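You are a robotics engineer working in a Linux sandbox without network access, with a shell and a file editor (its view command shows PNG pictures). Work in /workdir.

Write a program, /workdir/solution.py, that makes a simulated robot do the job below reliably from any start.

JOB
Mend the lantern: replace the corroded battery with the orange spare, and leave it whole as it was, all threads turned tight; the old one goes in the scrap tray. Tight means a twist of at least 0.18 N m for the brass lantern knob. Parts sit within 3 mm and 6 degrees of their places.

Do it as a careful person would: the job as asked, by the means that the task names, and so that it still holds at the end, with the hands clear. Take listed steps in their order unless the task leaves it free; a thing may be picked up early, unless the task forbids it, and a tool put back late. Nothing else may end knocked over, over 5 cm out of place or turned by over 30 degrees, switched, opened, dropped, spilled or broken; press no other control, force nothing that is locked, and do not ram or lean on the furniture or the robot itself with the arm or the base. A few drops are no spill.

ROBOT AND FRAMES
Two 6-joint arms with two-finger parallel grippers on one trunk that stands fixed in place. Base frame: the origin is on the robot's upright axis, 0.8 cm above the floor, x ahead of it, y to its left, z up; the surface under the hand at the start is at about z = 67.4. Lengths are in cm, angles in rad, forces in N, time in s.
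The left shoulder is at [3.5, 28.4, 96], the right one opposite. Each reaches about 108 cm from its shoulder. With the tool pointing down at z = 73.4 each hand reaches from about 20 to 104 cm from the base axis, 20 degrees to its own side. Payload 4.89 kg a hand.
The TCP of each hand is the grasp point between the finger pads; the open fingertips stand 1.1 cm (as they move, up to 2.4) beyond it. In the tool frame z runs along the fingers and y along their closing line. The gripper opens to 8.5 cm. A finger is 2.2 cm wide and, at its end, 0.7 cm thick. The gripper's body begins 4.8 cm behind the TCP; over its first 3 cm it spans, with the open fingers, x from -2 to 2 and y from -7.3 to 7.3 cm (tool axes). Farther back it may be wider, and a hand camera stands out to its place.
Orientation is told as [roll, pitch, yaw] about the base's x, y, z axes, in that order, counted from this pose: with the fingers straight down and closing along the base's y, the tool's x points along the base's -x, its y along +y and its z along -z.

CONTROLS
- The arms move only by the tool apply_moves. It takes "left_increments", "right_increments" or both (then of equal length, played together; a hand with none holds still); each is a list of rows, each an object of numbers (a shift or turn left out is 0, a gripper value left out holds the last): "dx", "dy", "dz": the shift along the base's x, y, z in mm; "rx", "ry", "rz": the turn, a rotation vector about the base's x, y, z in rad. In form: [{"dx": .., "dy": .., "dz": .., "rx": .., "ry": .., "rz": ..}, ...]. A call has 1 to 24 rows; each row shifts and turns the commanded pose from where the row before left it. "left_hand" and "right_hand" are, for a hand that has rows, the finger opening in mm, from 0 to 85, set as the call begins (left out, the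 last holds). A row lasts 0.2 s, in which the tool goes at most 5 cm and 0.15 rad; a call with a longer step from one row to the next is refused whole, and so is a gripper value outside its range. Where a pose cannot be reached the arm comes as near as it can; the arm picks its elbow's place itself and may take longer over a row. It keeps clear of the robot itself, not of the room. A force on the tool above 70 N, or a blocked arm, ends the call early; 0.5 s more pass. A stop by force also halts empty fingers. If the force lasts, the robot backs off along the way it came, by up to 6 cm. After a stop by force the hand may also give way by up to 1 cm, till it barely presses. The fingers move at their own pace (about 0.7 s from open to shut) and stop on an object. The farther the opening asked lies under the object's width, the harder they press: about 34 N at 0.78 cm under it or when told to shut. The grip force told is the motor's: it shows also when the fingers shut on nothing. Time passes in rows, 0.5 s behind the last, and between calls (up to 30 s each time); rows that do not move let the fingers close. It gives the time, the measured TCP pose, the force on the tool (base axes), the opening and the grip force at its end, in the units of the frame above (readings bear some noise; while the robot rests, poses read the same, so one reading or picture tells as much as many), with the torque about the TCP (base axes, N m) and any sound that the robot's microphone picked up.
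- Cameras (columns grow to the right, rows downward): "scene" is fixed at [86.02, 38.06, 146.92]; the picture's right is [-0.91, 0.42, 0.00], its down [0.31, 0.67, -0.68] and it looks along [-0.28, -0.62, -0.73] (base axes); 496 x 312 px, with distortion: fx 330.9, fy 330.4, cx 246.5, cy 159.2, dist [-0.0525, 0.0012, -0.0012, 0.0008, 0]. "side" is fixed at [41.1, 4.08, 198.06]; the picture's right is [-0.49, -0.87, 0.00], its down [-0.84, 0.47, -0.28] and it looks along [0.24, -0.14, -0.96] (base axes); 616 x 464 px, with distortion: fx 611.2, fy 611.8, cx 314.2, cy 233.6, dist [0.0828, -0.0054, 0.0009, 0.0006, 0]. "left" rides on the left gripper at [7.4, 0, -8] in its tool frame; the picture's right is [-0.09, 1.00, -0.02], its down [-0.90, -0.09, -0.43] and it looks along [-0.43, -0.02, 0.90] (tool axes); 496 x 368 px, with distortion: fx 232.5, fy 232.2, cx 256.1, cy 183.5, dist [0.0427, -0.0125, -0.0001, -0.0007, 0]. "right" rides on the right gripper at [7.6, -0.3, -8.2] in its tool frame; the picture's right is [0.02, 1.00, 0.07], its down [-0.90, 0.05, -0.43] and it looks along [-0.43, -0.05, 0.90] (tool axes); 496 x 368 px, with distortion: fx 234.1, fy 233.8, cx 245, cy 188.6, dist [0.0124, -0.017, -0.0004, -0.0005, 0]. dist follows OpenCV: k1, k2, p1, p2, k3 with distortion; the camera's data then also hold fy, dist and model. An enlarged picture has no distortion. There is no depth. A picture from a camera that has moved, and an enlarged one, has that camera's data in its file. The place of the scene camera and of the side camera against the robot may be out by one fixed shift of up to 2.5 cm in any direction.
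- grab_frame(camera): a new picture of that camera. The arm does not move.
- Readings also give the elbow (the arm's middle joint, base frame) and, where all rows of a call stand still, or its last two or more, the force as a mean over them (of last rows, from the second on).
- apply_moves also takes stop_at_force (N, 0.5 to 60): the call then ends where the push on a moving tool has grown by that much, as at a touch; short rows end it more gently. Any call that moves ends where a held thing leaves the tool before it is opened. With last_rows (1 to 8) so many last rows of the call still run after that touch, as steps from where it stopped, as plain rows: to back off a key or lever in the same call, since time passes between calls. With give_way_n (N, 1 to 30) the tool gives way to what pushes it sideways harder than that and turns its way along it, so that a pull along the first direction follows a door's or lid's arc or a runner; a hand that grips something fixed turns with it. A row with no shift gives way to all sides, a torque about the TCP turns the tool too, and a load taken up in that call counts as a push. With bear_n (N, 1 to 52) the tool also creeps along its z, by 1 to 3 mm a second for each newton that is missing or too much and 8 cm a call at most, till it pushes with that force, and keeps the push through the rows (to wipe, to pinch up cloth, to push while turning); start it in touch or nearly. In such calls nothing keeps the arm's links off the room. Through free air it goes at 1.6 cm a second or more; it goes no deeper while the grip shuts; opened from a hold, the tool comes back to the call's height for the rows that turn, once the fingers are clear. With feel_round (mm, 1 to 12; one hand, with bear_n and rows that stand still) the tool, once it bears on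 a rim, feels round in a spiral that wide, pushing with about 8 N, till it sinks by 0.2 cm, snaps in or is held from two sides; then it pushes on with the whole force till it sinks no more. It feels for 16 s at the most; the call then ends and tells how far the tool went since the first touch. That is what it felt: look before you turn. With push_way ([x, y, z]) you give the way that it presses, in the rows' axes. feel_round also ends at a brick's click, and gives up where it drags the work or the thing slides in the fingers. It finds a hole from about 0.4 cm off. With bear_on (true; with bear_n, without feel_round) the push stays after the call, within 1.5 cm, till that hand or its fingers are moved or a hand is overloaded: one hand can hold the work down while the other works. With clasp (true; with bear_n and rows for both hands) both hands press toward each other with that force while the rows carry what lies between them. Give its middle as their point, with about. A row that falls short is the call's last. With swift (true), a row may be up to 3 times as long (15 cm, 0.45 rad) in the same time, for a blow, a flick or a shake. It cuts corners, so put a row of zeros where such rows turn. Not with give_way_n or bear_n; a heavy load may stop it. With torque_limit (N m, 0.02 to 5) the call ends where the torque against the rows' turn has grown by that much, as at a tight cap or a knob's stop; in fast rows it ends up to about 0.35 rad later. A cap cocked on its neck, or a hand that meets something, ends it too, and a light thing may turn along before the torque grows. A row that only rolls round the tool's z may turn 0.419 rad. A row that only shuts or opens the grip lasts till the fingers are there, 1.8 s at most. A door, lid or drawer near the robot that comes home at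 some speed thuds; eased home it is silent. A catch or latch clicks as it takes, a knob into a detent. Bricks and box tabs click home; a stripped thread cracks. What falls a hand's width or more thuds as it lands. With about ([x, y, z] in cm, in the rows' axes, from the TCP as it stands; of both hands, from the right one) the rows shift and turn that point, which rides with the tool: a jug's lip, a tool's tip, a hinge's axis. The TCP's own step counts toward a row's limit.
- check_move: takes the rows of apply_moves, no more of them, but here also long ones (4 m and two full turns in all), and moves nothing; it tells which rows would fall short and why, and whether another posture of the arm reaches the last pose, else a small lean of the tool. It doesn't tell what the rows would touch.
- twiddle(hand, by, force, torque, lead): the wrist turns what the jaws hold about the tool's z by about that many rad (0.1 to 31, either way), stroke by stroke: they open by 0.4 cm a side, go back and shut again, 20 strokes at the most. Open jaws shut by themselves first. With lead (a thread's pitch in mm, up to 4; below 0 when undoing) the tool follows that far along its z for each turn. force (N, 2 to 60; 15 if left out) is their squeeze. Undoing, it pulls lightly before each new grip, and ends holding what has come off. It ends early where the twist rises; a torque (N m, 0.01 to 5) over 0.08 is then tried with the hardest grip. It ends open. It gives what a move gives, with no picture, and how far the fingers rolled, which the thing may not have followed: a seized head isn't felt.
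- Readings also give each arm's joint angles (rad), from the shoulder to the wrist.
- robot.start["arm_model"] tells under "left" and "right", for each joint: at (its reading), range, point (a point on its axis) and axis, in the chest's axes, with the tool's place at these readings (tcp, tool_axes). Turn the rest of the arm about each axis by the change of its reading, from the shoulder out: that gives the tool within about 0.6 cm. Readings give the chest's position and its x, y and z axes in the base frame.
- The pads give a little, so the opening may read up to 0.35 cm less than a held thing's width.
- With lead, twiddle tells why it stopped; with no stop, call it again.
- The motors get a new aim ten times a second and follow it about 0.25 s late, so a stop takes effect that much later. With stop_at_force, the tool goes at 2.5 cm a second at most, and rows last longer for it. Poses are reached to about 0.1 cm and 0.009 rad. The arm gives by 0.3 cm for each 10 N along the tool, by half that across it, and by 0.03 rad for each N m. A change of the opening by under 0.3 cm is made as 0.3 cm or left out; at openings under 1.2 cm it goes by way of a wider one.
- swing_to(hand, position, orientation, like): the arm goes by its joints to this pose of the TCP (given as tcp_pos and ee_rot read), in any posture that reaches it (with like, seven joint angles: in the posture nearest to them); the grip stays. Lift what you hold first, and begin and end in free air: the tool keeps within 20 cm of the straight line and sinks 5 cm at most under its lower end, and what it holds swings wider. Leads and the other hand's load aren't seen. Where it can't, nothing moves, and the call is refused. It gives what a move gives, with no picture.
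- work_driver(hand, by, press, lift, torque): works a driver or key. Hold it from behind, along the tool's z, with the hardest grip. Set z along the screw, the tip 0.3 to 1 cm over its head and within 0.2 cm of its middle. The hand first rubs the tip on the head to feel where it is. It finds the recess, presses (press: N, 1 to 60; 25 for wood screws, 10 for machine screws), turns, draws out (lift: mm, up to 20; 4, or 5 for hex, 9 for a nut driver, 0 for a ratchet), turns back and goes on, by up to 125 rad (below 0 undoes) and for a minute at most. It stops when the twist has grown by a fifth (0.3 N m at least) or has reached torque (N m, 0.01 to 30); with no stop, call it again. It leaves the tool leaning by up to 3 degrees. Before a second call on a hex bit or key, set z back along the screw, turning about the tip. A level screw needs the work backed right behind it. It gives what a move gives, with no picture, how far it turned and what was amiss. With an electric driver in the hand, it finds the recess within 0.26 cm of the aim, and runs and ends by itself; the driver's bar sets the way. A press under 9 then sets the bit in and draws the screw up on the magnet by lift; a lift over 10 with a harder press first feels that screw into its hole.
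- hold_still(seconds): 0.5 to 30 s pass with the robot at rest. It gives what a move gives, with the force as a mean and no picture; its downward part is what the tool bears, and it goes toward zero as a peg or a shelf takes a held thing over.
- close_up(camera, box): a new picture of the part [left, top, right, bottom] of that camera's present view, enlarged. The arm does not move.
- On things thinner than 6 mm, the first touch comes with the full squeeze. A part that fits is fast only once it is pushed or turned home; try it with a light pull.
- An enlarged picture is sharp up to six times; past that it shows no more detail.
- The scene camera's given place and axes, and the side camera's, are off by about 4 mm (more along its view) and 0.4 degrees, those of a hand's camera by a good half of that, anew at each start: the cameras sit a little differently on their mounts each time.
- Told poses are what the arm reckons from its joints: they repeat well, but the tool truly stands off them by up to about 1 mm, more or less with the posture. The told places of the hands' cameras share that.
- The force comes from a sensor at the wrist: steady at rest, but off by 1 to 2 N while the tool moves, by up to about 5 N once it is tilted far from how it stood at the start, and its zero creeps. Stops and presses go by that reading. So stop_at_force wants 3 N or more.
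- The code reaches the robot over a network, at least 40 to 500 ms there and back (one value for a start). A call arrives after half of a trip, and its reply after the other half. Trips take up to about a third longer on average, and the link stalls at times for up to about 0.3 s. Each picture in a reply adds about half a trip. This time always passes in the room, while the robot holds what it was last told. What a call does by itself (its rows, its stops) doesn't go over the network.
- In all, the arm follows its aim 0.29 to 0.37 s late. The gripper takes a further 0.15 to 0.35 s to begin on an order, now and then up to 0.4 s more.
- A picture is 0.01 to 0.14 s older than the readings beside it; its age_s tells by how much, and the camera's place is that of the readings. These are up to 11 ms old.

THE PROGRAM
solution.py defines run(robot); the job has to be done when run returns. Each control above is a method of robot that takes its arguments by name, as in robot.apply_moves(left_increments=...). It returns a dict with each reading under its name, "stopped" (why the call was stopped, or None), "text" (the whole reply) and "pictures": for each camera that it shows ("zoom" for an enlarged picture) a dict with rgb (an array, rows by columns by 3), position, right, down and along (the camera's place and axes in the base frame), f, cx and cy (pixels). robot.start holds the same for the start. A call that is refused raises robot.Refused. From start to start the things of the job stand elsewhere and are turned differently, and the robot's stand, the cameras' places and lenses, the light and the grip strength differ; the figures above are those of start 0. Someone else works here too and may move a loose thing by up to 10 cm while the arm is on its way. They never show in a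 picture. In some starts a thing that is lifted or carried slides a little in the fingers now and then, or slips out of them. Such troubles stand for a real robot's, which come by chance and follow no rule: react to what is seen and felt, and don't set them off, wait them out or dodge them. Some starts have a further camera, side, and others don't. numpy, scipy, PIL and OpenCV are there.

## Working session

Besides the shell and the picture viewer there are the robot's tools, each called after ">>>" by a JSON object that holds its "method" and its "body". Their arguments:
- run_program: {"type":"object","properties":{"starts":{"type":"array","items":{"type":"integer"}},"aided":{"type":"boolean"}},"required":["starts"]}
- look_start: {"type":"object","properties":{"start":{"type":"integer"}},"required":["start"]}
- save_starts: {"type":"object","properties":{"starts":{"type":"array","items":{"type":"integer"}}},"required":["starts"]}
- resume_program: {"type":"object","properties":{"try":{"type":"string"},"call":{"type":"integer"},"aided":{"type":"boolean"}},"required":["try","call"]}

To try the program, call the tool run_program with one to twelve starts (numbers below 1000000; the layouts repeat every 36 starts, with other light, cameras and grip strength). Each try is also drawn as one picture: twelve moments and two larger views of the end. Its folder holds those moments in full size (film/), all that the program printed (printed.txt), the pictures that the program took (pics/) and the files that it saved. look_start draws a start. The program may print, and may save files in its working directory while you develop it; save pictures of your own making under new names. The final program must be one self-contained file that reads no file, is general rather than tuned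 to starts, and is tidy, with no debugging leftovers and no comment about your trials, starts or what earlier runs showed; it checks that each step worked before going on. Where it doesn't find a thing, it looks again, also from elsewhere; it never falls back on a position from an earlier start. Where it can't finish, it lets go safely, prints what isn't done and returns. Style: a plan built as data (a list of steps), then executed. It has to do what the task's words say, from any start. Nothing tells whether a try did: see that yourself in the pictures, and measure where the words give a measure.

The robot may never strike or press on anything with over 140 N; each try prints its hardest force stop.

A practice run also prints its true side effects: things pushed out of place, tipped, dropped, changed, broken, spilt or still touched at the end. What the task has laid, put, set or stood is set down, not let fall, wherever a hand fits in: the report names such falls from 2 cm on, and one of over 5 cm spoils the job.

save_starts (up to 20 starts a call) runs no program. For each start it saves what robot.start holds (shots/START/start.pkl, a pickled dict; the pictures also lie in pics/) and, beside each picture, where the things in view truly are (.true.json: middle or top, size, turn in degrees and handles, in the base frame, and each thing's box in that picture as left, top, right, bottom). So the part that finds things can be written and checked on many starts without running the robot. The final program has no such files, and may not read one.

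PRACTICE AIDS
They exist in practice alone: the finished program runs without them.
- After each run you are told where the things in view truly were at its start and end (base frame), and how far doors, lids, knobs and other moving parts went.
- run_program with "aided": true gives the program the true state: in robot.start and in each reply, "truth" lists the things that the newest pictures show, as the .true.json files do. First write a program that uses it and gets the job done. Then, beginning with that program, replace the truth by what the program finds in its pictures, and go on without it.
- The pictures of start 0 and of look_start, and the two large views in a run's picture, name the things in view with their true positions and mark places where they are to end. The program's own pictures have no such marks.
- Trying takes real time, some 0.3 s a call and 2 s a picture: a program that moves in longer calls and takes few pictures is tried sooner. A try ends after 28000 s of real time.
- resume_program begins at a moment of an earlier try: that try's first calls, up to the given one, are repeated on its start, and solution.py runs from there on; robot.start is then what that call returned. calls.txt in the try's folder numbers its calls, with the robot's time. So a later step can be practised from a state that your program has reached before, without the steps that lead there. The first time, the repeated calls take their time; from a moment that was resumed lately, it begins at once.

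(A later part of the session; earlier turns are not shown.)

```bash
cd /workdir && ls && cat build.sh && cat core.py
```

```text
aided.py
body.py
build.sh
core.py
core_v1.py
data.py
data2.py
dev.py
ed.py
exp1.py
exp2.py
gam.py
job.py
job_v1.py
lib0.py
mkstart.py
mont.py
oldviews.pk
pics
pl1.py
reach.py
runs
shots
solution.py
start0
summ.py
sv.py
t1.py
t10.py
t11.py
t12.py
t13.py
t14.py
t15.py
t16.py
t17.py
t2.py
t3.py
t4.py
t5.py
t6.py
t7.py
t8.py
t9.py
tl.py
v
view0.py
vision.py
vision_v1.py
#!/bin/sh
cd /workdir; cat core.py vision.py job.py "$@" > solution.py; python3 -c "import solution" && wc -l solution.py
"""Mends the lantern: swaps its corroded battery for the orange spare and closes it up again.

Lengths are in cm, angles in rad, forces in N and torques in N m, in the base frame.
A tool's attitude is a yaw about the upright and a lean about the fingers' closing line.
"""
from contextlib import contextmanager, suppress
from dataclasses import dataclass, field, replace
from functools import cached_property

import cv2
import numpy as np
from scipy import ndimage
from scipy.optimize import least_squares
from scipy.spatial.transform import Rotation
from scipy.stats import theilslopes

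UP = np.array([0.0, 0.0, 1.0])
WIDE_OPEN = 8.5
ROLL_LIMIT = 2.9
HAND_BALLS = np.array([(7.5, 0, -8.5, 3.0), (0, 0, -12, 4.5), (0, 0, -20, 5.5), (0, 0, -28, 7.5)]
                      + [(0, side * y, z, radius) for side in (-1, 1)
                         for y, z, radius in ((5.3, -6, 2.3), (4.5, -2, 1.7), (3.3, 1.2, 1.2))])


class Trouble(Exception):
    """A step did not work."""


class Slip(Trouble):
    """The fingers have lost their hold."""


def attitude(yaw, lean=0.0):
    """The tool's axes as columns; a positive lean swings the fingers away from the camera's side."""
    return Rotation.from_euler("yz", [-lean, yaw]).as_matrix() @ np.diag([-1.0, 1.0, -1.0])


def heading(angle):
    return np.array([np.cos(angle), np.sin(angle), 0.0])


def unit(vector):
    return vector / np.linalg.norm(vector, axis=-1, keepdims=True)


def wrap(angle):
    return (angle + np.pi) % (2 * np.pi) - np.pi


def at_height(point, z):
    return np.array([point[0], point[1], z], float)


def apart(a, b):
    """Distance in plan."""
    return np.linalg.norm(np.asarray(a)[..., :2] - np.asarray(b)[..., :2], axis=-1)


def tip_reach(opening):
    """How far the fingertips stand beyond the TCP: they swing on links 5.7 cm long."""
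    return np.sqrt(5.7 ** 2 - (opening / 2 - 0.65) ** 2) - 3.3


# ---------------------------------------------------------------- arms

class Arm:
    """One arm with its gripper and camera. It keeps track of the pose last commanded."""

    def __init__(self, robot, side, readings):
        self.robot, self.side, self.readings = robot, side, readings
        self.aim, self.aim_axes = self.position, self.axes
        self.yaw, self.lean = self.read("ee_rot")[2], 0.0
        self.lens = robot.start["pictures"][side]
        self.mount = (self.lens["position"] - self.position) @ self.axes
        self.mount_axes = self.axes.T @ np.column_stack([self.lens[k] for k in ("right", "down", "along")])
        self.mount_error = np.zeros(6)
        self.fence_normal, self.fence = heading(0.0), np.inf
        model = robot.start["arm_model"][side]
        joints, pivots = np.array(model["point"]), np.array(model["axis"])
        self.base = np.array(robot.start["chest position"]) + joints[0] @ np.array(robot.start["chest axes"])
        self.span = sum(np.linalg.norm(np.cross(joints[a] - joints[b], pivots[1])) for a, b in ((3, 1), (4, 3)))
        self.side_offset = (joints[5] - joints[0]) @ pivots[1]
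        self.wrist_link = abs((joints[6] - joints[5]) @ pivots[5])
        self.tool_length = abs((model["tcp"] - joints[5]) @ pivots[6])

    def read(self, name):
        return np.array(self.readings[f"{self.side}_{name}"], float)

    @property
    def position(self):
        return self.read("tcp_pos")

    @property
    def axes(self):
        return Rotation.from_euler("xyz", self.read("ee_rot")).as_matrix() @ attitude(0.0)

    @property
    def opening(self):
        return float(self.read("gripper_width"))

    @property
    def force(self):
        return self.read("ft_force")

    @property
    def twist(self):
        """The torque on the tool about the upright: positive while it tightens."""
        return self.read("wrist_torque")[2]

    def bearing(self, point):
        """The direction of the arm's plane with the wrist over this point."""
        x, y = (point - self.base)[:2]
        return np.arctan2(y, x) - np.arcsin(self.side_offset / np.hypot(x, y))

    def posture(self, point, yaw, lean):
        """The tool's roll in this pose, and the places of the wrist, of its bend and of the forearm's end."""
        axes = attitude(yaw, lean)
        wrist = point - self.tool_length * axes[:, 2]
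        bearing = self.bearing(wrist)
        across = heading(bearing + np.pi / 2)
        link = unit(np.cross(axes[:, 2], across))
        roll = yaw - bearing + wrap(np.arctan2(-link @ axes[:, 1], -link @ axes[:, 0]) - yaw + bearing)
        bend = wrist - self.wrist_link * link
        return roll, wrist, bend, bend - self.side_offset * across

    def slack(self, point, yaw=None, lean=0.0):
        """How much farther out the wrist could go in this pose; negative when out of reach or past the fence."""
        roll, wrist, _, forearm = self.posture(point, self.bearing(point) if yaw is None else yaw, lean)
        if abs(roll) > ROLL_LIMIT:
            return -np.inf
        return min(self.span - np.linalg.norm(forearm - self.base), self.fence - wrist @ self.fence_normal)

    def clearance(self, body, point, yaw, lean):
        """The gap between the body and the hand, wrist and forearm in this pose."""
        _, _, bend, forearm = self.posture(point, yaw, lean)
        balls = np.vstack([point + HAND_BALLS[:, :3] @ attitude(yaw, lean).T,
                           bend + np.outer([-0.2, 0.3, 0.8, 1.3], forearm - bend),
                           forearm + np.outer([7.0, 14.0, 21.0], unit(self.base - forearm))])
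        beside = (apart(balls, body.middle) - min(body.radius, 3.0)).clip(0)
        above = (balls[:, 2] - body.base[2] - body.height).clip(0)
        return np.min(np.hypot(beside, above) - np.r_[HAND_BALLS[:, 3], np.full(7, 7.0)])

    def within_reach(self, point):
        """The nearest point at the same height that the tool reaches pointing down."""
        while self.slack(point) < 0.4:
            point = point - 0.25 * heading(self.bearing(point))
        return point

    def rows_to(self, point=None, yaw=None, lean=None, pace=4.0, turn_pace=0.4):
        """Rows that lead straight from the commanded pose to a new one, which becomes the commanded pose."""
        start = np.r_[self.aim, self.yaw, self.lean]
        goal = np.r_[self.aim if point is None else point,
                     self.yaw if yaw is None else yaw, self.lean if lean is None else lean]
        way = goal - start
        rows = []
        if not np.allclose(self.aim_axes, attitude(self.yaw, self.lean)):
            turn = Rotation.from_matrix(attitude(self.yaw, self.lean) @ self.aim_axes.T).as_rotvec()
            count = int(np.linalg.norm(turn) / 0.14) + 1
            rows = [np.r_[0.0, 0.0, 0.0, turn / count]] * count
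            self.aim_axes = attitude(self.yaw, self.lean)
        if way[:3].any() or start[4] or goal[4]:
            turn_pace = min(turn_pace, 0.14)
        count = int(max(np.linalg.norm(way[:3]) / pace, np.linalg.norm(way[3:]) / turn_pace)) + 1
        for pose in np.linspace(start, goal, count + 1)[1:]:
            axes = attitude(*pose[3:])
            rows.append(np.r_[10 * way[:3] / count, Rotation.from_matrix(axes @ self.aim_axes.T).as_rotvec()])
            self.aim_axes = axes
        self.aim, self.yaw, self.lean = goal[:3], goal[3], goal[4]
        return rows

    def send(self, rows, opening=None, **stops):
        """Makes one call of the robot. Tells why it was stopped, if it was."""
        call = {f"{self.side}_increments": [dict(zip(("dx", "dy", "dz", "rx", "ry", "rz"), map(float, row)))
                                            for row in rows]}
        if opening is not None:
            call[f"{self.side}_hand"] = float(10 * np.clip(opening, 0.0, WIDE_OPEN))
        try:
            self.readings.update(self.robot.apply_moves(**call, **stops))
        except self.robot.Refused as refusal:
            self.resume()
            raise Trouble(f"a move of the {self.side} arm was refused: {refusal}") from refusal
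        return self.readings["stopped"]

    def play(self, rows, opening=None, **stops):
        """Sets the fingers, then runs the rows. Tells whether one of the stops asked for ended them."""
        if opening is not None:
            rows = still(1) + rows
        for first in range(0, len(rows), 24):
            stopped = self.send(rows[first:first + 24], None if first else opening, **stops)
            if stopped:
                self.resume(rows[-1][:3] if "on the row's line" in stopped else None)
                if "left the tool" in stopped:
                    raise Slip(stopped)
                if not stops:
                    raise Trouble(stopped)
                return True
            due = self.aim - sum(row[:3] for row in rows[first + 24:]) / 10
            if np.linalg.norm(self.position - due) > 0.8 + 0.08 * np.linalg.norm(self.force):
                self.resume()
                raise Trouble(f"the {self.side} arm fell short of its aim")
        return False

    def resume(self, line=None):
        """Takes up the commanded pose where a stop has left it: on the line of the move, or at the measured pose."""
        if np.any(line):
            self.aim = self.aim + (self.position - self.aim) @ unit(line) * unit(line)
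            return
        self.aim, self.aim_axes = self.position, self.axes
        _, pitch, yaw = self.read("ee_rot")
        model = self.robot.start["arm_model"][self.side]
        rolled = self.bearing(self.aim) + self.read("joint angles")[6] * np.sign(model["axis"][6][2])
        self.yaw = rolled + wrap(yaw - rolled)
        self.lean = -pitch if abs(pitch) > 0.03 else 0.0

    def go(self, point=None, yaw=None, lean=None, opening=None, pace=4.0):
        self.play(self.rows_to(point, yaw, lean, pace), opening)

    def trim(self, lever=(0.0, 0.0, 0.0)):
        """Takes up the joints' play, till the point `lever` of the tool is over its commanded place."""
        for _ in range(4):
            miss = self.aim + self.aim_axes @ lever - self.position - self.axes @ lever
            if np.hypot(*miss[:2]) < 0.06:
                return
            self.play([np.r_[8 * miss, 0.0, 0.0, 0.0]])

    def grip(self, opening):
        self.play([], opening)

    def feel_down(self, z, force=4.0, pace=0.2):
        """Sinks to the height z at most. Tells whether it touched something on the way."""
        return self.play(self.rows_to(at_height(self.aim, z), pace=pace), stop_at_force=force)

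    def ease_off(self):
        """Ends a press from above, and takes the pose in which the hand comes to rest for the commanded one."""
        self.send([np.r_[5 * UP, 0.0, 0.0, 0.0]] * 3 + still(3), self.opening + 0.8)
        self.resume()

    def look(self, point, size):
        """An enlarged picture, `size` high at the point, as nearly centred on it as the camera allows."""
        x, y, depth = ((point - self.position) @ self.axes - self.mount) @ self.mount_axes
        frame = np.array(self.lens["rgb"].shape[1::-1], float)
        half = frame / 2 * np.clip(size * self.lens["f"] / depth / frame[1], 1 / 6, 1.0)
        middle = np.array([x, y]) * self.lens["f"] / depth + [self.lens["cx"], self.lens["cy"]]
        middle = np.clip(middle, half, frame - half)
        box = [int(round(edge)) for edge in np.r_[middle - half, middle + half]]
        return View(self.robot.close_up(camera=self.side, box=box)["pictures"]["zoom"], self)


def still(count):
    return [np.zeros(6)] * count
```

```bash
cd /workdir && cat job.py
```

```text
# ---------------------------------------------------------------- the lantern's build
# These are proportions: the lantern's true width and height are measured, and scale them.

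FOOT = [Drum(4.5, 0.0, 0.85)]
SOCKET = [Drum(0.845, -0.4, 1.67)]
POLE = Drum(0.25, 4.9, 4.9)
CELL_HEAD = [Drum(0.63, 1.67, 4.75), POLE]
GREY_CELL = [Drum(0.63, 0.0, 4.75, hue="grey"), POLE]
ORANGE_CELL = [Drum(0.63, 0.0, 3.85, hue="orange"), Drum(0.63, 3.85, 4.75), POLE]
GLOBE = [Drum(2.5, 0.0, 6.8, clear=True), Drum(2.3, 0.0, 6.8, clear=True)]
HOOD = [Drum(2.6, 0.54, 2.1), Drum(2.38, 2.1, 2.1), Drum(1.15, 2.1, 2.1), Drum(0.31, 2.1, 2.1)]
KNOB = [Drum(1.08, 0.0, 1.34, dome=0.42)]
LANTERN = FOOT + [drum.raised(7.6) for drum in HOOD[:2]] + [drum.raised(9.8) for drum in KNOB]
HOOD_TOP = 9.7
SOCKET_OFFSET = 1.22
HOLDER_PLATE = 1.2


@dataclass(eq=False)
class Part:
    """A piece that comes off the lantern or goes onto it."""
    name: str
    drums: list
    grip: float        # how far below its top the fingertips take it
    seat: float        # the height of its underside when it is set on the lantern
    entry: float       # how far it sinks from where it meets the lantern to its seat
    sure: float        # the likeness from which it counts as seen
    seated: bool = True
    body: Body = None
    seat_yaw: float = None
    rest_yaw: float = None

    @property
    def is_cell(self):
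        return POLE in self.drums

    @property
    def ends(self):
        """The tilts and turns in which it may stand, leaving out upside down where that makes no difference."""
        return [(0.0, 0.0)] + [(np.pi, 0.0)] * (self.drums not in (GLOBE, GREY_CELL))

    def grip_point(self, yaw, lean):
        """The TCP at which a tool in this attitude holds the part."""
        body, fingers = self.body, attitude(yaw, lean)[:, 2]
        above_middle = max(body.height / 2 - self.grip * body.scale[2] + 0.8, 0.4)
        tips = body.middle + above_middle * (body.axis if body.axis[2] > -0.5 else UP) + 0.8 * fingers
        tips[2] = max(tips[2], body.underside[2] + 0.2 + 1.1 * abs(np.sin(lean)))
        return tips - tip_reach(2 * body.radius) * fingers


# ---------------------------------------------------------------- the work

WORKPLACE = np.array([82.0, 3.0, 68.0])
WORKPLACE_REACH = (32.0, 68.0)
WORK_DEPTH = 22.5
REACHING_LEAN = 0.35
RIGHTING_LEAN = 0.5
STEADYING_LEAN = 0.8
STEEPEST_LEAN = 1.2
SQUEEZE = 0.8
ROUND_KNOB = 3.3
STROKE = 2.78
TWIST_BINDING = 0.07
TWIST_ENOUGH = 0.23
TWIST_AIM = 0.33


class Job:
    """What is known of the workplace, and the handgrips of the repair."""

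    def __init__(self, robot):
        readings = dict(robot.start)
        self.arms = [Arm(robot, side, readings) for side in ("left", "right")]
        self.arm = self.worker = self.helper = None
        self.parts = {part.name: part for part in (
            Part("knob", KNOB, grip=1.2, seat=10.25, entry=0.75, sure=0.33),
            Part("hood", HOOD, grip=1.35, seat=7.6, entry=3.4, sure=0.28),
            Part("globe", GLOBE, grip=2.5, seat=1.4, entry=0.8, sure=0.16),
            Part("old battery", GREY_CELL, grip=2.3, seat=2.6, entry=1.67, sure=0.24),
            Part("spare", ORANGE_CELL, grip=2.3, seat=2.6, entry=1.67, sure=0.24, seated=False))}
        self.held = self.hold = None
        self.views = []
        self.table = self.lantern = self.portrait = self.home = self.socket = self.tray = self.relay = None
        self.bad_spots = []

    # ------------------------------------------------------------ moving about

    @property
    def travel_height(self):
        """The TCP's height at which the fingers and what they hold pass over the lantern."""
        below = max(2.4, np.linalg.norm(self.hold.base)) if self.held else 2.4
        return self.lantern.base[2] + self.lantern.height + 1.2 + below

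    def travel(self, point, yaw, lean=0.0):
        """Rises, crosses over everything with the tool upright and ends above the point."""
        arm = self.arm
        start, goal = (at_height(end, max(end[2], self.travel_height)) for end in (arm.aim, point))
        rows = arm.rows_to(start, pace=1.2 if self.held else 3.0) + still(1) if start[2] > arm.aim[2] else []
        if arm.lean:
            rows += arm.rows_to(arm.within_reach(start), lean=0.0)
        over = arm.within_reach(goal)
        safe_roll = STROKE - 0.012 * apart(arm.aim, over)
        roll = np.clip(arm.yaw - arm.bearing(arm.aim), -safe_roll, safe_roll)
        rows += arm.rows_to(yaw=arm.bearing(arm.aim) + roll)
        rows += arm.rows_to(over, arm.bearing(over) + roll, pace=3.0) + arm.rows_to(yaw=yaw)
        if lean:
            rows += arm.rows_to(goal, lean=lean, pace=3.0)
        arm.play(rows, None if self.held or arm.opening > 8.0 else WIDE_OPEN)

    def withdraw(self, arm):
        arm.go(np.array([48.0, np.copysign(48.0, arm.base[1]), self.table.z + 32]), 0.0, 0.0)

    def stand_clear(self):
        if self.arm:
            self.travel(self.arm.aim, self.arm.bearing(self.arm.aim))
            self.withdraw(self.arm)

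    def use(self, arm):
        if arm is not self.arm:
            self.stand_clear()
            self.arm = arm

    def standing(self, but=None):
        """The bodies on the table that a hand has to keep clear of."""
        return [self.lantern] + [part.body for part in self.parts.values()
                                 if part.body and not part.seated and part not in (but, self.held)]

    def stance(self, arm, tcp_for, leans, avoid, liked=None, yaws=None):
        """The roomiest (TCP, yaw, lean) that the arm reaches, with the first lean that has any, or None."""
        bearing = arm.bearing(tcp_for(0.0, 0.0))
        liked = bearing if liked is None else liked
        yaws = liked + np.arange(-40, 41) * 0.14 if yaws is None else yaws
        for lean in leans:
            options = []
            for yaw in yaws[abs(yaws - bearing) < STROKE + 0.02]:
                point = tcp_for(yaw, lean)
                above = at_height(point, self.travel_height + (0.0 if self.held else 2.5))
                room = min([2.0] + [arm.clearance(body, point, yaw, lean) for body in avoid])
                if room > -0.5 and min(arm.slack(point, yaw, lean), arm.slack(above, yaw, lean)) >= 0.4:
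                    options.append((room - 0.3 * abs(yaw - liked), yaw))
            if options:
                yaw = max(options)[1]
                return tcp_for(yaw, lean), yaw, lean
        return None

    def free_spots(self, shared):
        """Bare spots of the table that the working hand reaches, or both hands; the handiest come first."""
        spots = self.table.grid[::3, ::3].reshape(-1, 3) * [1, 1, 0] + self.lantern.base * UP
        inset, room = (self.table.read(chart, spots) for chart in (self.table.inset, self.table.room))
        taken = [(self.lantern.base, 10.5), (self.tray, 11.0)] + [(body.middle, 8.5) for body in self.standing()]
        taken += [(spot, 7.5) for spot in self.bad_spots + ([] if shared or self.relay is None else [self.relay])]
        margin = np.min([inset - 4.5, room - 4.5] + [apart(spots, place) - gap for place, gap in taken], axis=0)
        depth = spots @ self.table.inward - self.table.front
        cost = apart(spots, self.lantern.base) + 0.7 * depth - 2.2 * inset.clip(0, 12) - 30 * margin.clip(max=0)
        for spot in spots[margin > -1.5][np.argsort(cost[margin > -1.5])]:
            above = spot + 20 * UP
            if self.worker.slack(above) > 1.0 and (
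                    not shared or self.helper.slack(above, self.helper.bearing(spot), REACHING_LEAN) > 1.0):
                yield spot

    # ------------------------------------------------------------ looking

    def look_at(self, point, size, yaw, height=0.0, shift=0.0):
        """A picture of the point from above it, or from as near as the arm gets."""
        z = max(self.travel_height, self.table.z + height)
        vantage = self.arm.within_reach(at_height(point + shift, z))
        bearing = self.arm.bearing(vantage)
        self.travel(vantage, np.clip(yaw, bearing - STROKE, bearing + STROKE))
        return self.arm.look(point, size)

    def survey(self):
        """Looks along the table with both hands, from a little farther out each time."""
        x = 62.0 + len(self.views)
        stations = [(self.arms[1], y) for y in (-2, -20, -38, -56)] + [(self.arms[0], y) for y in (62, 44, 26, 8)]
        self.arms[0].go(np.array([x, 62.0, 110.0]), 0.0, 0.25)
        for arm, y in stations:
            arm.go(np.array([x, y, 110.0]), 0.0, 0.25, WIDE_OPEN if arm.opening < 8.0 else None)
            self.views.append(arm.look(np.array([x + 17, y, WORKPLACE[2]]), 50.0))
        self.table = Table(self.views[-8:], WORKPLACE, WORKPLACE_REACH)
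        usual = Body(LANTERN, np.zeros(3), np.array([1.0, 1.0, 0.95]))
        likeness, self.lantern = next(likely_places([usual], self.views[-8:], self.table.grid, self.table.inset > 0, 1))
        tray = self.table.find_tray(self.views)
        if likeness < 0.27 or not tray:
            raise Trouble(f"the {'lantern' if tray else 'scrap tray'} is not in sight")
        self.tray = tray[0]

    def share_out(self):
        """Gives the work to the nearer hand, and fences both wrists off from the tall things at the table's back."""
        self.worker, self.helper = sorted(self.arms, key=lambda arm: apart(arm.base, self.lantern.base))
        self.withdraw(self.helper)
        self.arm = self.worker
        for arm in self.arms:
            arm.fence_normal = self.table.inward
            arm.fence = max(self.table.front + WORK_DEPTH, self.lantern.base @ self.table.inward + 2.5)

    def find_foot(self, yaw):
        """Looks at the lantern with the hand at this yaw, following it if it has been moved. Gives the view."""
        for turn in (0.0, 1.5, -1.5):
            foot = replace(self.lantern, drums=FOOT)
            view = self.look_at(foot.base + (4.0 if self.held else 5.5) * UP, 15.0, yaw)
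            likeness, foot = foot.best_near(view, 1.5)
            if likeness > 0.28:
                self.lantern.base = fit_place([(view, foot)]).base
                return view
            view = self.look_at(foot.base, 36.0, self.arm.bearing(foot.base) + turn, height=28.0)
            likeness, foot = foot.best_near(view, 15.0)
            if likeness > 0.25:
                self.lantern.base = foot.base
        raise Trouble("the lantern is not in sight")

    def measure_lantern(self):
        """Measures the lantern, and the hand camera with it, from five sides."""
        arm = self.arm
        bearing = arm.bearing(self.lantern.base)
        views = [self.find_foot(bearing)]
        for turn, shift, height in ((0.0, -5.0, 21.0), (1.6, 6.0, 18.0), (-1.9, 0.0, 17.0), (-STROKE, 0.0, 0.0)):
            yaw = bearing + turn
            views.append(self.look_at(self.lantern.base + 6.5 * UP, 14.0, yaw, height, shift * heading(yaw)))
        seen = calibrate(views, self.lantern)
        if min(seen.best_near(view, 0.1)[0] for view in views) < 0.35:
            arm.mount_error = np.zeros(6)
            raise Trouble("the views of the lantern disagree")
        self.lantern, self.portrait = replace(seen), (views, seen)

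    def feel_lantern(self):
        """Touches the hood on both sides of the knob, and corrects the measures by the height felt."""
        arm, lantern = self.arm, self.lantern
        self.find_foot(arm.bearing(lantern.base) - STROKE)
        touch = lantern.base + (HOOD_TOP * lantern.scale[2] + tip_reach(ROUND_KNOB)) * UP
        arm.go(touch + 2.2 * UP, opening=ROUND_KNOB, pace=1.0)
        if not arm.feel_down(touch[2] - 0.8) or arm.position[2] > touch[2] + 0.7:
            raise Trouble("the hood was not felt where it was seen")
        top = arm.position[2] - tip_reach(ROUND_KNOB)
        felt = calibrate(*self.portrait, lambda body: [100 * (body.base[2] + HOOD_TOP * body.scale[2] - top)])
        self.lantern = replace(felt, base=at_height(lantern.base, felt.base[2]))

    def find_socket(self, view, filled):
        """Finds the cell socket's offset from the lantern's axis."""
        socket = replace(self.seat(self.parts["hood"]), drums=SOCKET + CELL_HEAD * filled)
        socket.base[2] = self.lantern.base[2] + self.parts["spare"].seat * socket.scale[2]
        ring = np.array([[socket.base + SOCKET_OFFSET * socket.scale[0] * heading(a) for a in np.arange(0, 6.28, 0.04)]])
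        likeness, socket = replace(socket, base=ring[0, socket.likeness(view, ring).argmax()]).best_near(view, 0.25)
        if likeness < 0.2:
            raise Trouble("the battery socket is not in sight")
        self.socket = at_height(fit_place([(view, socket)]).base - self.lantern.base, 0.0)

    def seat(self, part):
        """The part's body when it is set on the lantern."""
        base = self.lantern.base + part.seat * self.lantern.scale[2] * UP
        return Body(part.drums, base + self.socket if part.is_cell else base, self.lantern.scale)

    def seat_yaws(self, part):
        """The yaws at which the hand may work at the part's seat: a cell's fingers must pass beside the rod."""
        if not part.is_cell:
            return None
        return np.arctan2(-self.socket[1], -self.socket[0]) + np.pi * np.arange(-2, 3)

    def sight_seat(self, part):
        """Looks at the part's seat from the side that the hand will work from. Gives the view."""
        bearing = self.arm.bearing(self.lantern.base)
        if not part.is_cell:
            return self.find_foot(bearing if part.seat_yaw is None else part.seat_yaw)
        for _ in range(3):
            view = self.find_foot(bearing if self.socket is None else self.socket_yaw)
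            self.find_socket(view, part.seated)
            part.seat_yaw = self.socket_yaw
            if abs(part.seat_yaw - self.arm.yaw) < 0.4:
                break
        return view

    @property
    def socket_yaw(self):
        """The yaw that has the camera on the socket's side of the rod or, failing that, opposite."""
        bearing = self.arm.bearing(self.lantern.base)
        roll = wrap(np.arctan2(-self.socket[1], -self.socket[0]) - bearing)
        return bearing + (roll if abs(roll) < STROKE - 0.1 else wrap(roll + np.pi))

    def sight_knob(self, yaw):
        """The likeness of the knob on the rod, and the gap that it leaves above the hood."""
        view = self.find_foot(yaw)
        gaps = np.arange(0.0, 1.2, 0.03)
        bases = self.lantern.base + np.outer(HOOD_TOP * self.lantern.scale[2] + gaps, UP)
        return max(zip(self.seat(self.parts["knob"]).likeness(view, bases[None])[0], gaps))

    def seen_seated(self, part):
        if part.drums == KNOB:
            return self.sight_knob(self.arm.yaw)[0] > part.sure
        view = self.sight_seat(part)
        if part.is_cell:
            return replace(self.seat(part), drums=CELL_HEAD).best_near(view, 0.25)[0] > 0.2
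        return self.seat(part).best_near(view, 0.25)[0] > part.sure

    def confirm(self, part, guesses, yaw=None):
        """Looks closely from two sides; the guess that both views bear out best becomes the part's body."""
< truncated lines 297-438 >
...)
            stance = self.grip_stance(part, self.arm)
            if stance:
                self.grasp(part, *stance)
                self.note_held(part, part.body)
                if self.arm is not taker or self.upright_lean and taker is self.worker:
                    self.set_down()
            elif not any(self.grip_stance(part, arm) for arm in self.arms):
                break
        raise Trouble(f"the {part.name} cannot be got at")

    def let_go(self, gap=1.4):
        """Opens the fingers a little and lifts them clear."""
        arm, self.held = self.arm, None
        arm.play(arm.rows_to(at_height(arm.aim, max(arm.aim[2], self.travel_height)), pace=2.0), arm.opening + gap)

    def sink(self, z, slack):
        """Pushes lightly down, past a brief snag too. Tells whether the TCP came to rest near the height z."""
        arm = self.arm
        for _ in range(4):
            before = arm.position[2]
            if not arm.feel_down(z - 1.2, force=5.5, pace=0.25):
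                return False
            if arm.position[2] < z + slack or arm.position[2] > before - 0.1:
                break
        if not self.still_holding():
            raise Trouble(f"the {self.held.name} has slipped out")
        return arm.position[2] < z + slack

    def lower(self, point, yaw, lean):
        """Carries the held part over and lowers it till it touches. Tells whether that was near the point."""
        self.travel(point, yaw, lean)
        self.arm.go(point + 3.0 * UP, pace=2.0)
        return self.sink(point[2], slack=1.2)

    def set_down(self, shared=False):
        """Stands the held part on a free spot. If it is held so that it can't stand, it is laid down to be retaken."""
        arm, part, lying = self.arm, self.held, abs(self.upright_lean) > STEEPEST_LEAN
        lean, shared = round(self.upright_lean + lying * np.pi / 2, 4), shared or arm is self.helper
        for spot in self.free_spots(shared):
            stance = self.stance(arm, self.resting_on(spot), [lean], self.standing())
            if stance:
                break
        else:
            raise Trouble(f"there is no room for the {part.name}")
        if not self.lower(*stance):
            self.bad_spots.append(spot)
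            raise Trouble(f"the {part.name} did not meet the table")
        body = self.carried(arm.position, arm.axes)
        part.body = body.resting(at_height(body.middle, spot[2]), lying * np.pi / 2, np.arctan2(*body.axis[1::-1]))
        part.rest_yaw = arm.yaw if not (lean or shared or lying) else None
        self.let_go()

    def recover(self):
        """After trouble, frees the hand: sets down what it holds, or notes where that was lost."""
        if not self.arm:
            return
        self.arm.play(still(3))
        if self.held and self.still_holding():
            self.set_down()
            return
        lost = self.held
        if lost:
            place = self.carried(self.arm.position, self.arm.axes).base
            lost.body = self.hold.resting(at_height(place, self.lantern.base[2]))
        self.let_go()
        if lost and apart(lost.body.base, self.lantern.base) < 3.0:
            lost.seated = self.seen_seated(lost)

    # ------------------------------------------------------------ the steps of the repair

    def carry_lantern(self, goal):
        """Carries the closed lantern by its hood to the goal, just above the table."""
        arm, hood = self.arm, self.parts["hood"]
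        self.locate(hood)
        yaw, way = arm.bearing(goal), at_height(goal - self.lantern.base, 0.0)
        self.grasp(hood, hood.grip_point(yaw, REACHING_LEAN), yaw, REACHING_LEAN)
        for step in (0.9 * UP, way, -0.9 * UP):
            arm.go(arm.aim + step, pace=0.4)
        self.lantern.base = self.lantern.base + way
        self.let_go()

    def draw_near(self):
        """Brings the lantern nearer if it stands too far out for the upright tool."""
        place = self.lantern.base
        slack = self.arm.slack(place + 20 * UP)
        if slack < 1.8:
            self.home = place if self.home is None else self.home
            self.carry_lantern(place - (3.0 - slack) * heading(self.arm.bearing(place)))

    def put_back(self):
        if self.home is not None and apart(self.home, self.lantern.base) > 3.0:
            self.carry_lantern(self.home)

    def knob_grip(self):
        """The TCP at which the fingers hold the screwed-down knob and just clear the hood."""
        return self.lantern.base + (HOOD_TOP * self.lantern.scale[2] + 0.5 + tip_reach(2.2)) * UP

    def reach_knob(self, knob, roll):
        """Brings the open fingers round the knob on the rod, with the wrist rolled so far. Gives the knob's gap."""
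        self.use(self.worker)
        arm = self.arm
        _, gap = self.sight_knob(arm.bearing(self.lantern.base) + roll)
        knob.body = self.seat(knob)
        grip = self.knob_grip() + max(gap - 0.1, 0.0) * UP
        arm.go(grip + 1.5 * UP, opening=ROUND_KNOB, pace=2.0)
        if arm.feel_down(grip[2], force=5.0, pace=0.5):
            raise Trouble("the fingers met something on their way to the knob")
        arm.trim()
        return gap

    def unscrew(self, knob):
        """Undoes the knob stroke by stroke till a light pull lifts it; a push keeps the lantern from turning."""
        if not knob.seated:
            return
        self.reach_knob(knob, -STROKE)
        arm = self.arm
        arm.play(still(3))
        grip, first_yaw, idle = arm.aim, arm.yaw, arm.force[2]
        for stroke in range(14):
            press = 1.3 if stroke == 0 else 0.3
            arm.play(arm.rows_to(grip - press * UP) + still(1) + arm.rows_to(yaw=first_yaw + 2 * STROKE), opening=0.0)
            level = at_height(grip, arm.position[2])
            for pull in (0.25, 0.55):
                arm.play(arm.rows_to(level + pull * UP) + still(2))
                self.check_grip(knob)
                if arm.force[2] - idle < -2.0:
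                    break
            else:
                self.note_held(knob, replace(knob.body, base=knob.body.base + (arm.position[2] - level[2]) * UP))
                return
            arm.go(level)
            grip = grip + 0.08 * UP
            arm.play(arm.rows_to(yaw=first_yaw) + arm.rows_to(grip), opening=ROUND_KNOB)
        raise Trouble("the knob does not come off")

    def put_aside(self, part):
        self.take(part)
        self.set_down()

    def sight_tray(self):
        """Looks at the tray, and round about if it has been moved. Tells whether a cell lies in it."""
        for turn, size, height in ((1.57, 24.0, 19.0), (-1.57, 44.0, 30.0), (0.0, 50.0, 34.0)):
            view = self.look_at(self.tray, size, self.arm.bearing(self.tray) + turn, height)
            found = self.table.find_tray([view])
            if found:
                self.tray = found[0]
                return found[1] > 2.5
        raise Trouble("the scrap tray is not in sight")

    def tray_stance(self):
        """The stance that rests the held cell aslant in the tray, so that it comes to lie in the middle."""
        arm, floor = self.arm, at_height(self.tray, self.lantern.base[2] + 0.35)
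        outward = arm.bearing(floor) + np.copysign(STROKE - 0.05, arm.yaw - arm.bearing(floor))
        leans = [self.upright_lean - slant for slant in (0.85, 0.7, 0.55)]
        return self.stance(arm, self.resting_on(floor), leans, self.standing(), outward)

    def scrap(self, cell):
        if cell.seated or not self.sight_tray():
            self.take(cell)
            if self.tray_stance():
                self.sight_tray()
            if not self.tray_stance():
                self.set_down(shared=True)
                self.take(cell, self.helper)
                self.sight_tray()
            stance = self.tray_stance()
            if not stance or not self.lower(*stance):
                raise Trouble("the tray's floor was not reached")
            cell.body = self.hold.resting(self.tray)
            self.let_go(gap=1.8)
            if not self.sight_tray():
                raise Trouble(f"the {cell.name} is not in the tray")
        cell.body = None

    def refit(self, part):
        """Sets the part on its seat, trying a little to each side where it doesn't sink home."""
        self.take(part)
        self.sight_seat(part)
        arm, seat = self.arm, self.seat(part).base
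        stance = self.stance(arm, lambda *tilt: seat - attitude(*tilt) @ self.hold.base, [0.0],
                             self.standing()[1:], part.seat_yaw, self.seat_yaws(part))
        if not stance or not self.still_holding():
            raise Trouble(f"the {part.name} is not held so that it can be fitted")
        home, entry = stance[0], part.entry * self.lantern.scale[2]
        self.travel(*stance)
        for x, y in ((0, 0), (1, 0), (-1, 0), (0, 1), (0, -1), (2, 0), (-2, 0)):
            arm.go(home + attitude(arm.yaw) @ [0.15 * x, 0.15 * y, -entry - 0.9], pace=2.0)
            arm.trim(self.hold.base)
            if self.sink(home[2], slack=min(0.6 * entry, 0.5)):
                break
        else:
            raise Trouble(f"the {part.name} does not go home")
        part.seated = True
        self.let_go(gap=1.0)
        if not self.seen_seated(part):
            raise Trouble(f"the {part.name} is not seen on its seat")

    def screw_down(self, knob):
        """Runs the knob down and tightens it. One that doesn't go down to the hood is taken off again."""
        if not knob.seated:
            self.refit(knob)
        twist = 0.0
        for _ in range(3):
            if twist < 2 * TWIST_BINDING:
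                self.run_down(knob)
            down = self.sight_knob(self.arm.bearing(self.lantern.base) + STROKE)[1] < 0.3
            if down:
                with self.foot_held():
                    twist = self.tighten(knob)
            if twist > TWIST_ENOUGH:
                print(f"The knob is tightened to {twist:.2f} N m.")
                return
        if not down:
            self.unscrew(knob)
        raise Trouble("the knob does not get tight")

    def run_down(self, knob):
        """Turns the knob on, stroke by stroke, till it begins to bind; a push keeps the lantern from turning."""
        self.reach_knob(knob, STROKE)
        arm, lowest = self.arm, self.knob_grip()
        first_yaw = arm.yaw
        for _ in range(11):
            arm.go(arm.aim - 0.6 * UP, opening=0.0)
            self.check_grip(knob)
            binds = arm.play(arm.rows_to(yaw=first_yaw - 2 * STROKE, turn_pace=0.117), torque_limit=TWIST_BINDING)
            arm.go(at_height(lowest, arm.position[2]))
            grip = at_height(lowest, max(arm.position[2], lowest[2]))
            arm.play(arm.rows_to(grip) + arm.rows_to(yaw=first_yaw), opening=ROUND_KNOB)
            if binds:
                return

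    @contextmanager
    def foot_held(self):
        """The helping hand presses the lantern's foot onto the table, with a finger on each side of the globe."""
        arm, lantern = self.helper, self.lantern
        yaw, opening = arm.bearing(lantern.base), 2 * self.seat(self.parts["globe"]).radius + 1.3
        contact = lantern.base + 1.05 * UP - 2.1 * heading(yaw)
        point = contact - attitude(yaw, STEADYING_LEAN) @ [1.1, 0.0, tip_reach(opening)]
        before = point + 5.0 * UP - 9.0 * heading(yaw)
        try:
            arm.go(before, yaw, STEADYING_LEAN, opening)
            if arm.play(arm.rows_to(point + 0.8 * UP, pace=0.5), stop_at_force=8.0):
                raise Trouble("the helping hand met something on its way to the foot")
            if not arm.feel_down(point[2] - 1.0, force=6.0):
                raise Trouble("the helping hand did not feel the foot")
            arm.go(arm.aim - 1.1 * UP, pace=0.3)
            yield
        finally:
            arm.ease_off()
            arm.go(before, pace=2.0)
            self.withdraw(arm)

    def tighten(self, knob):
        """Turns the knob on in small steps, till it is tight or the pads slip. Gives the greatest twist read."""
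        self.reach_knob(knob, STROKE)
        arm, idle, twist = self.arm, [], 0.0
        for _ in range(3):
            arm.play(still(2))
            idle.append(arm.twist)
        arm.grip(0.0)
        self.check_grip(knob)
        with suppress(Slip):
            for _ in range(15):
                arm.go(yaw=arm.yaw - 0.11)
                twist = max(twist, arm.twist - np.mean(idle))
                if twist > TWIST_AIM:
                    break
        self.let_go()
        return twist

    def inspect(self):
        """Looks whether the lantern is whole and the old battery still lies in the tray."""
        view = self.find_foot(self.arm.bearing(self.lantern.base))
        if self.lantern.best_near(view, 0.2)[0] < 0.35:
            raise Trouble("the lantern does not look whole")
        if not self.sight_tray():
            raise Trouble("the old battery is not seen in the tray")


# ---------------------------------------------------------------- the plan

PLAN = [
    ("find the table, the lantern and the tray", Job.survey, None),
    ("share out the work between the hands", Job.share_out, None),
    ("measure the lantern", Job.measure_lantern, None),
    ("bring the lantern within reach", Job.draw_near, None),
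    ("feel the lantern's height", Job.feel_lantern, None),
    ("find the spare", Job.find_spare, None),
    ("unscrew the knob", Job.unscrew, "knob"),
    ("put the knob aside", Job.put_aside, "knob"),
    ("put the hood aside", Job.put_aside, "hood"),
    ("put the globe aside", Job.put_aside, "globe"),
    ("lay the old battery in the scrap tray", Job.scrap, "old battery"),
    ("put the spare in", Job.refit, "spare"),
    ("put the globe back", Job.refit, "globe"),
    ("put the hood back", Job.refit, "hood"),
    ("set the knob on the rod", Job.refit, "knob"),
    ("screw the knob tight", Job.screw_down, "knob"),
    ("stand the lantern where it was", Job.put_back, None),
    ("look the work over", Job.inspect, None),
    ("take the hands away", Job.stand_clear, None),
]
TRIES = 4


def attempt(action, on_trouble):
    """Tries an action a few times. Tells whether it worked in the end."""
    for _ in range(TRIES):
        try:
            action()
            return True
        except Trouble as trouble:
            print(f"Trouble: {trouble}")
            if not on_trouble():
                break
    return False


def run(robot):
    job = Job(robot)

    def free_hand():
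        return attempt(job.recover, lambda: True)

    for number, (_, step, name) in enumerate(PLAN):
        arguments = [job.parts[name]] if name else []
        if not attempt(lambda: step(job, *arguments), free_hand):
            attempt(job.stand_clear, lambda: True)
            print("Not done: " + "; ".join(what for what, _, _ in PLAN[number:]) + ".")
            return
    print("The lantern is mended.")
```

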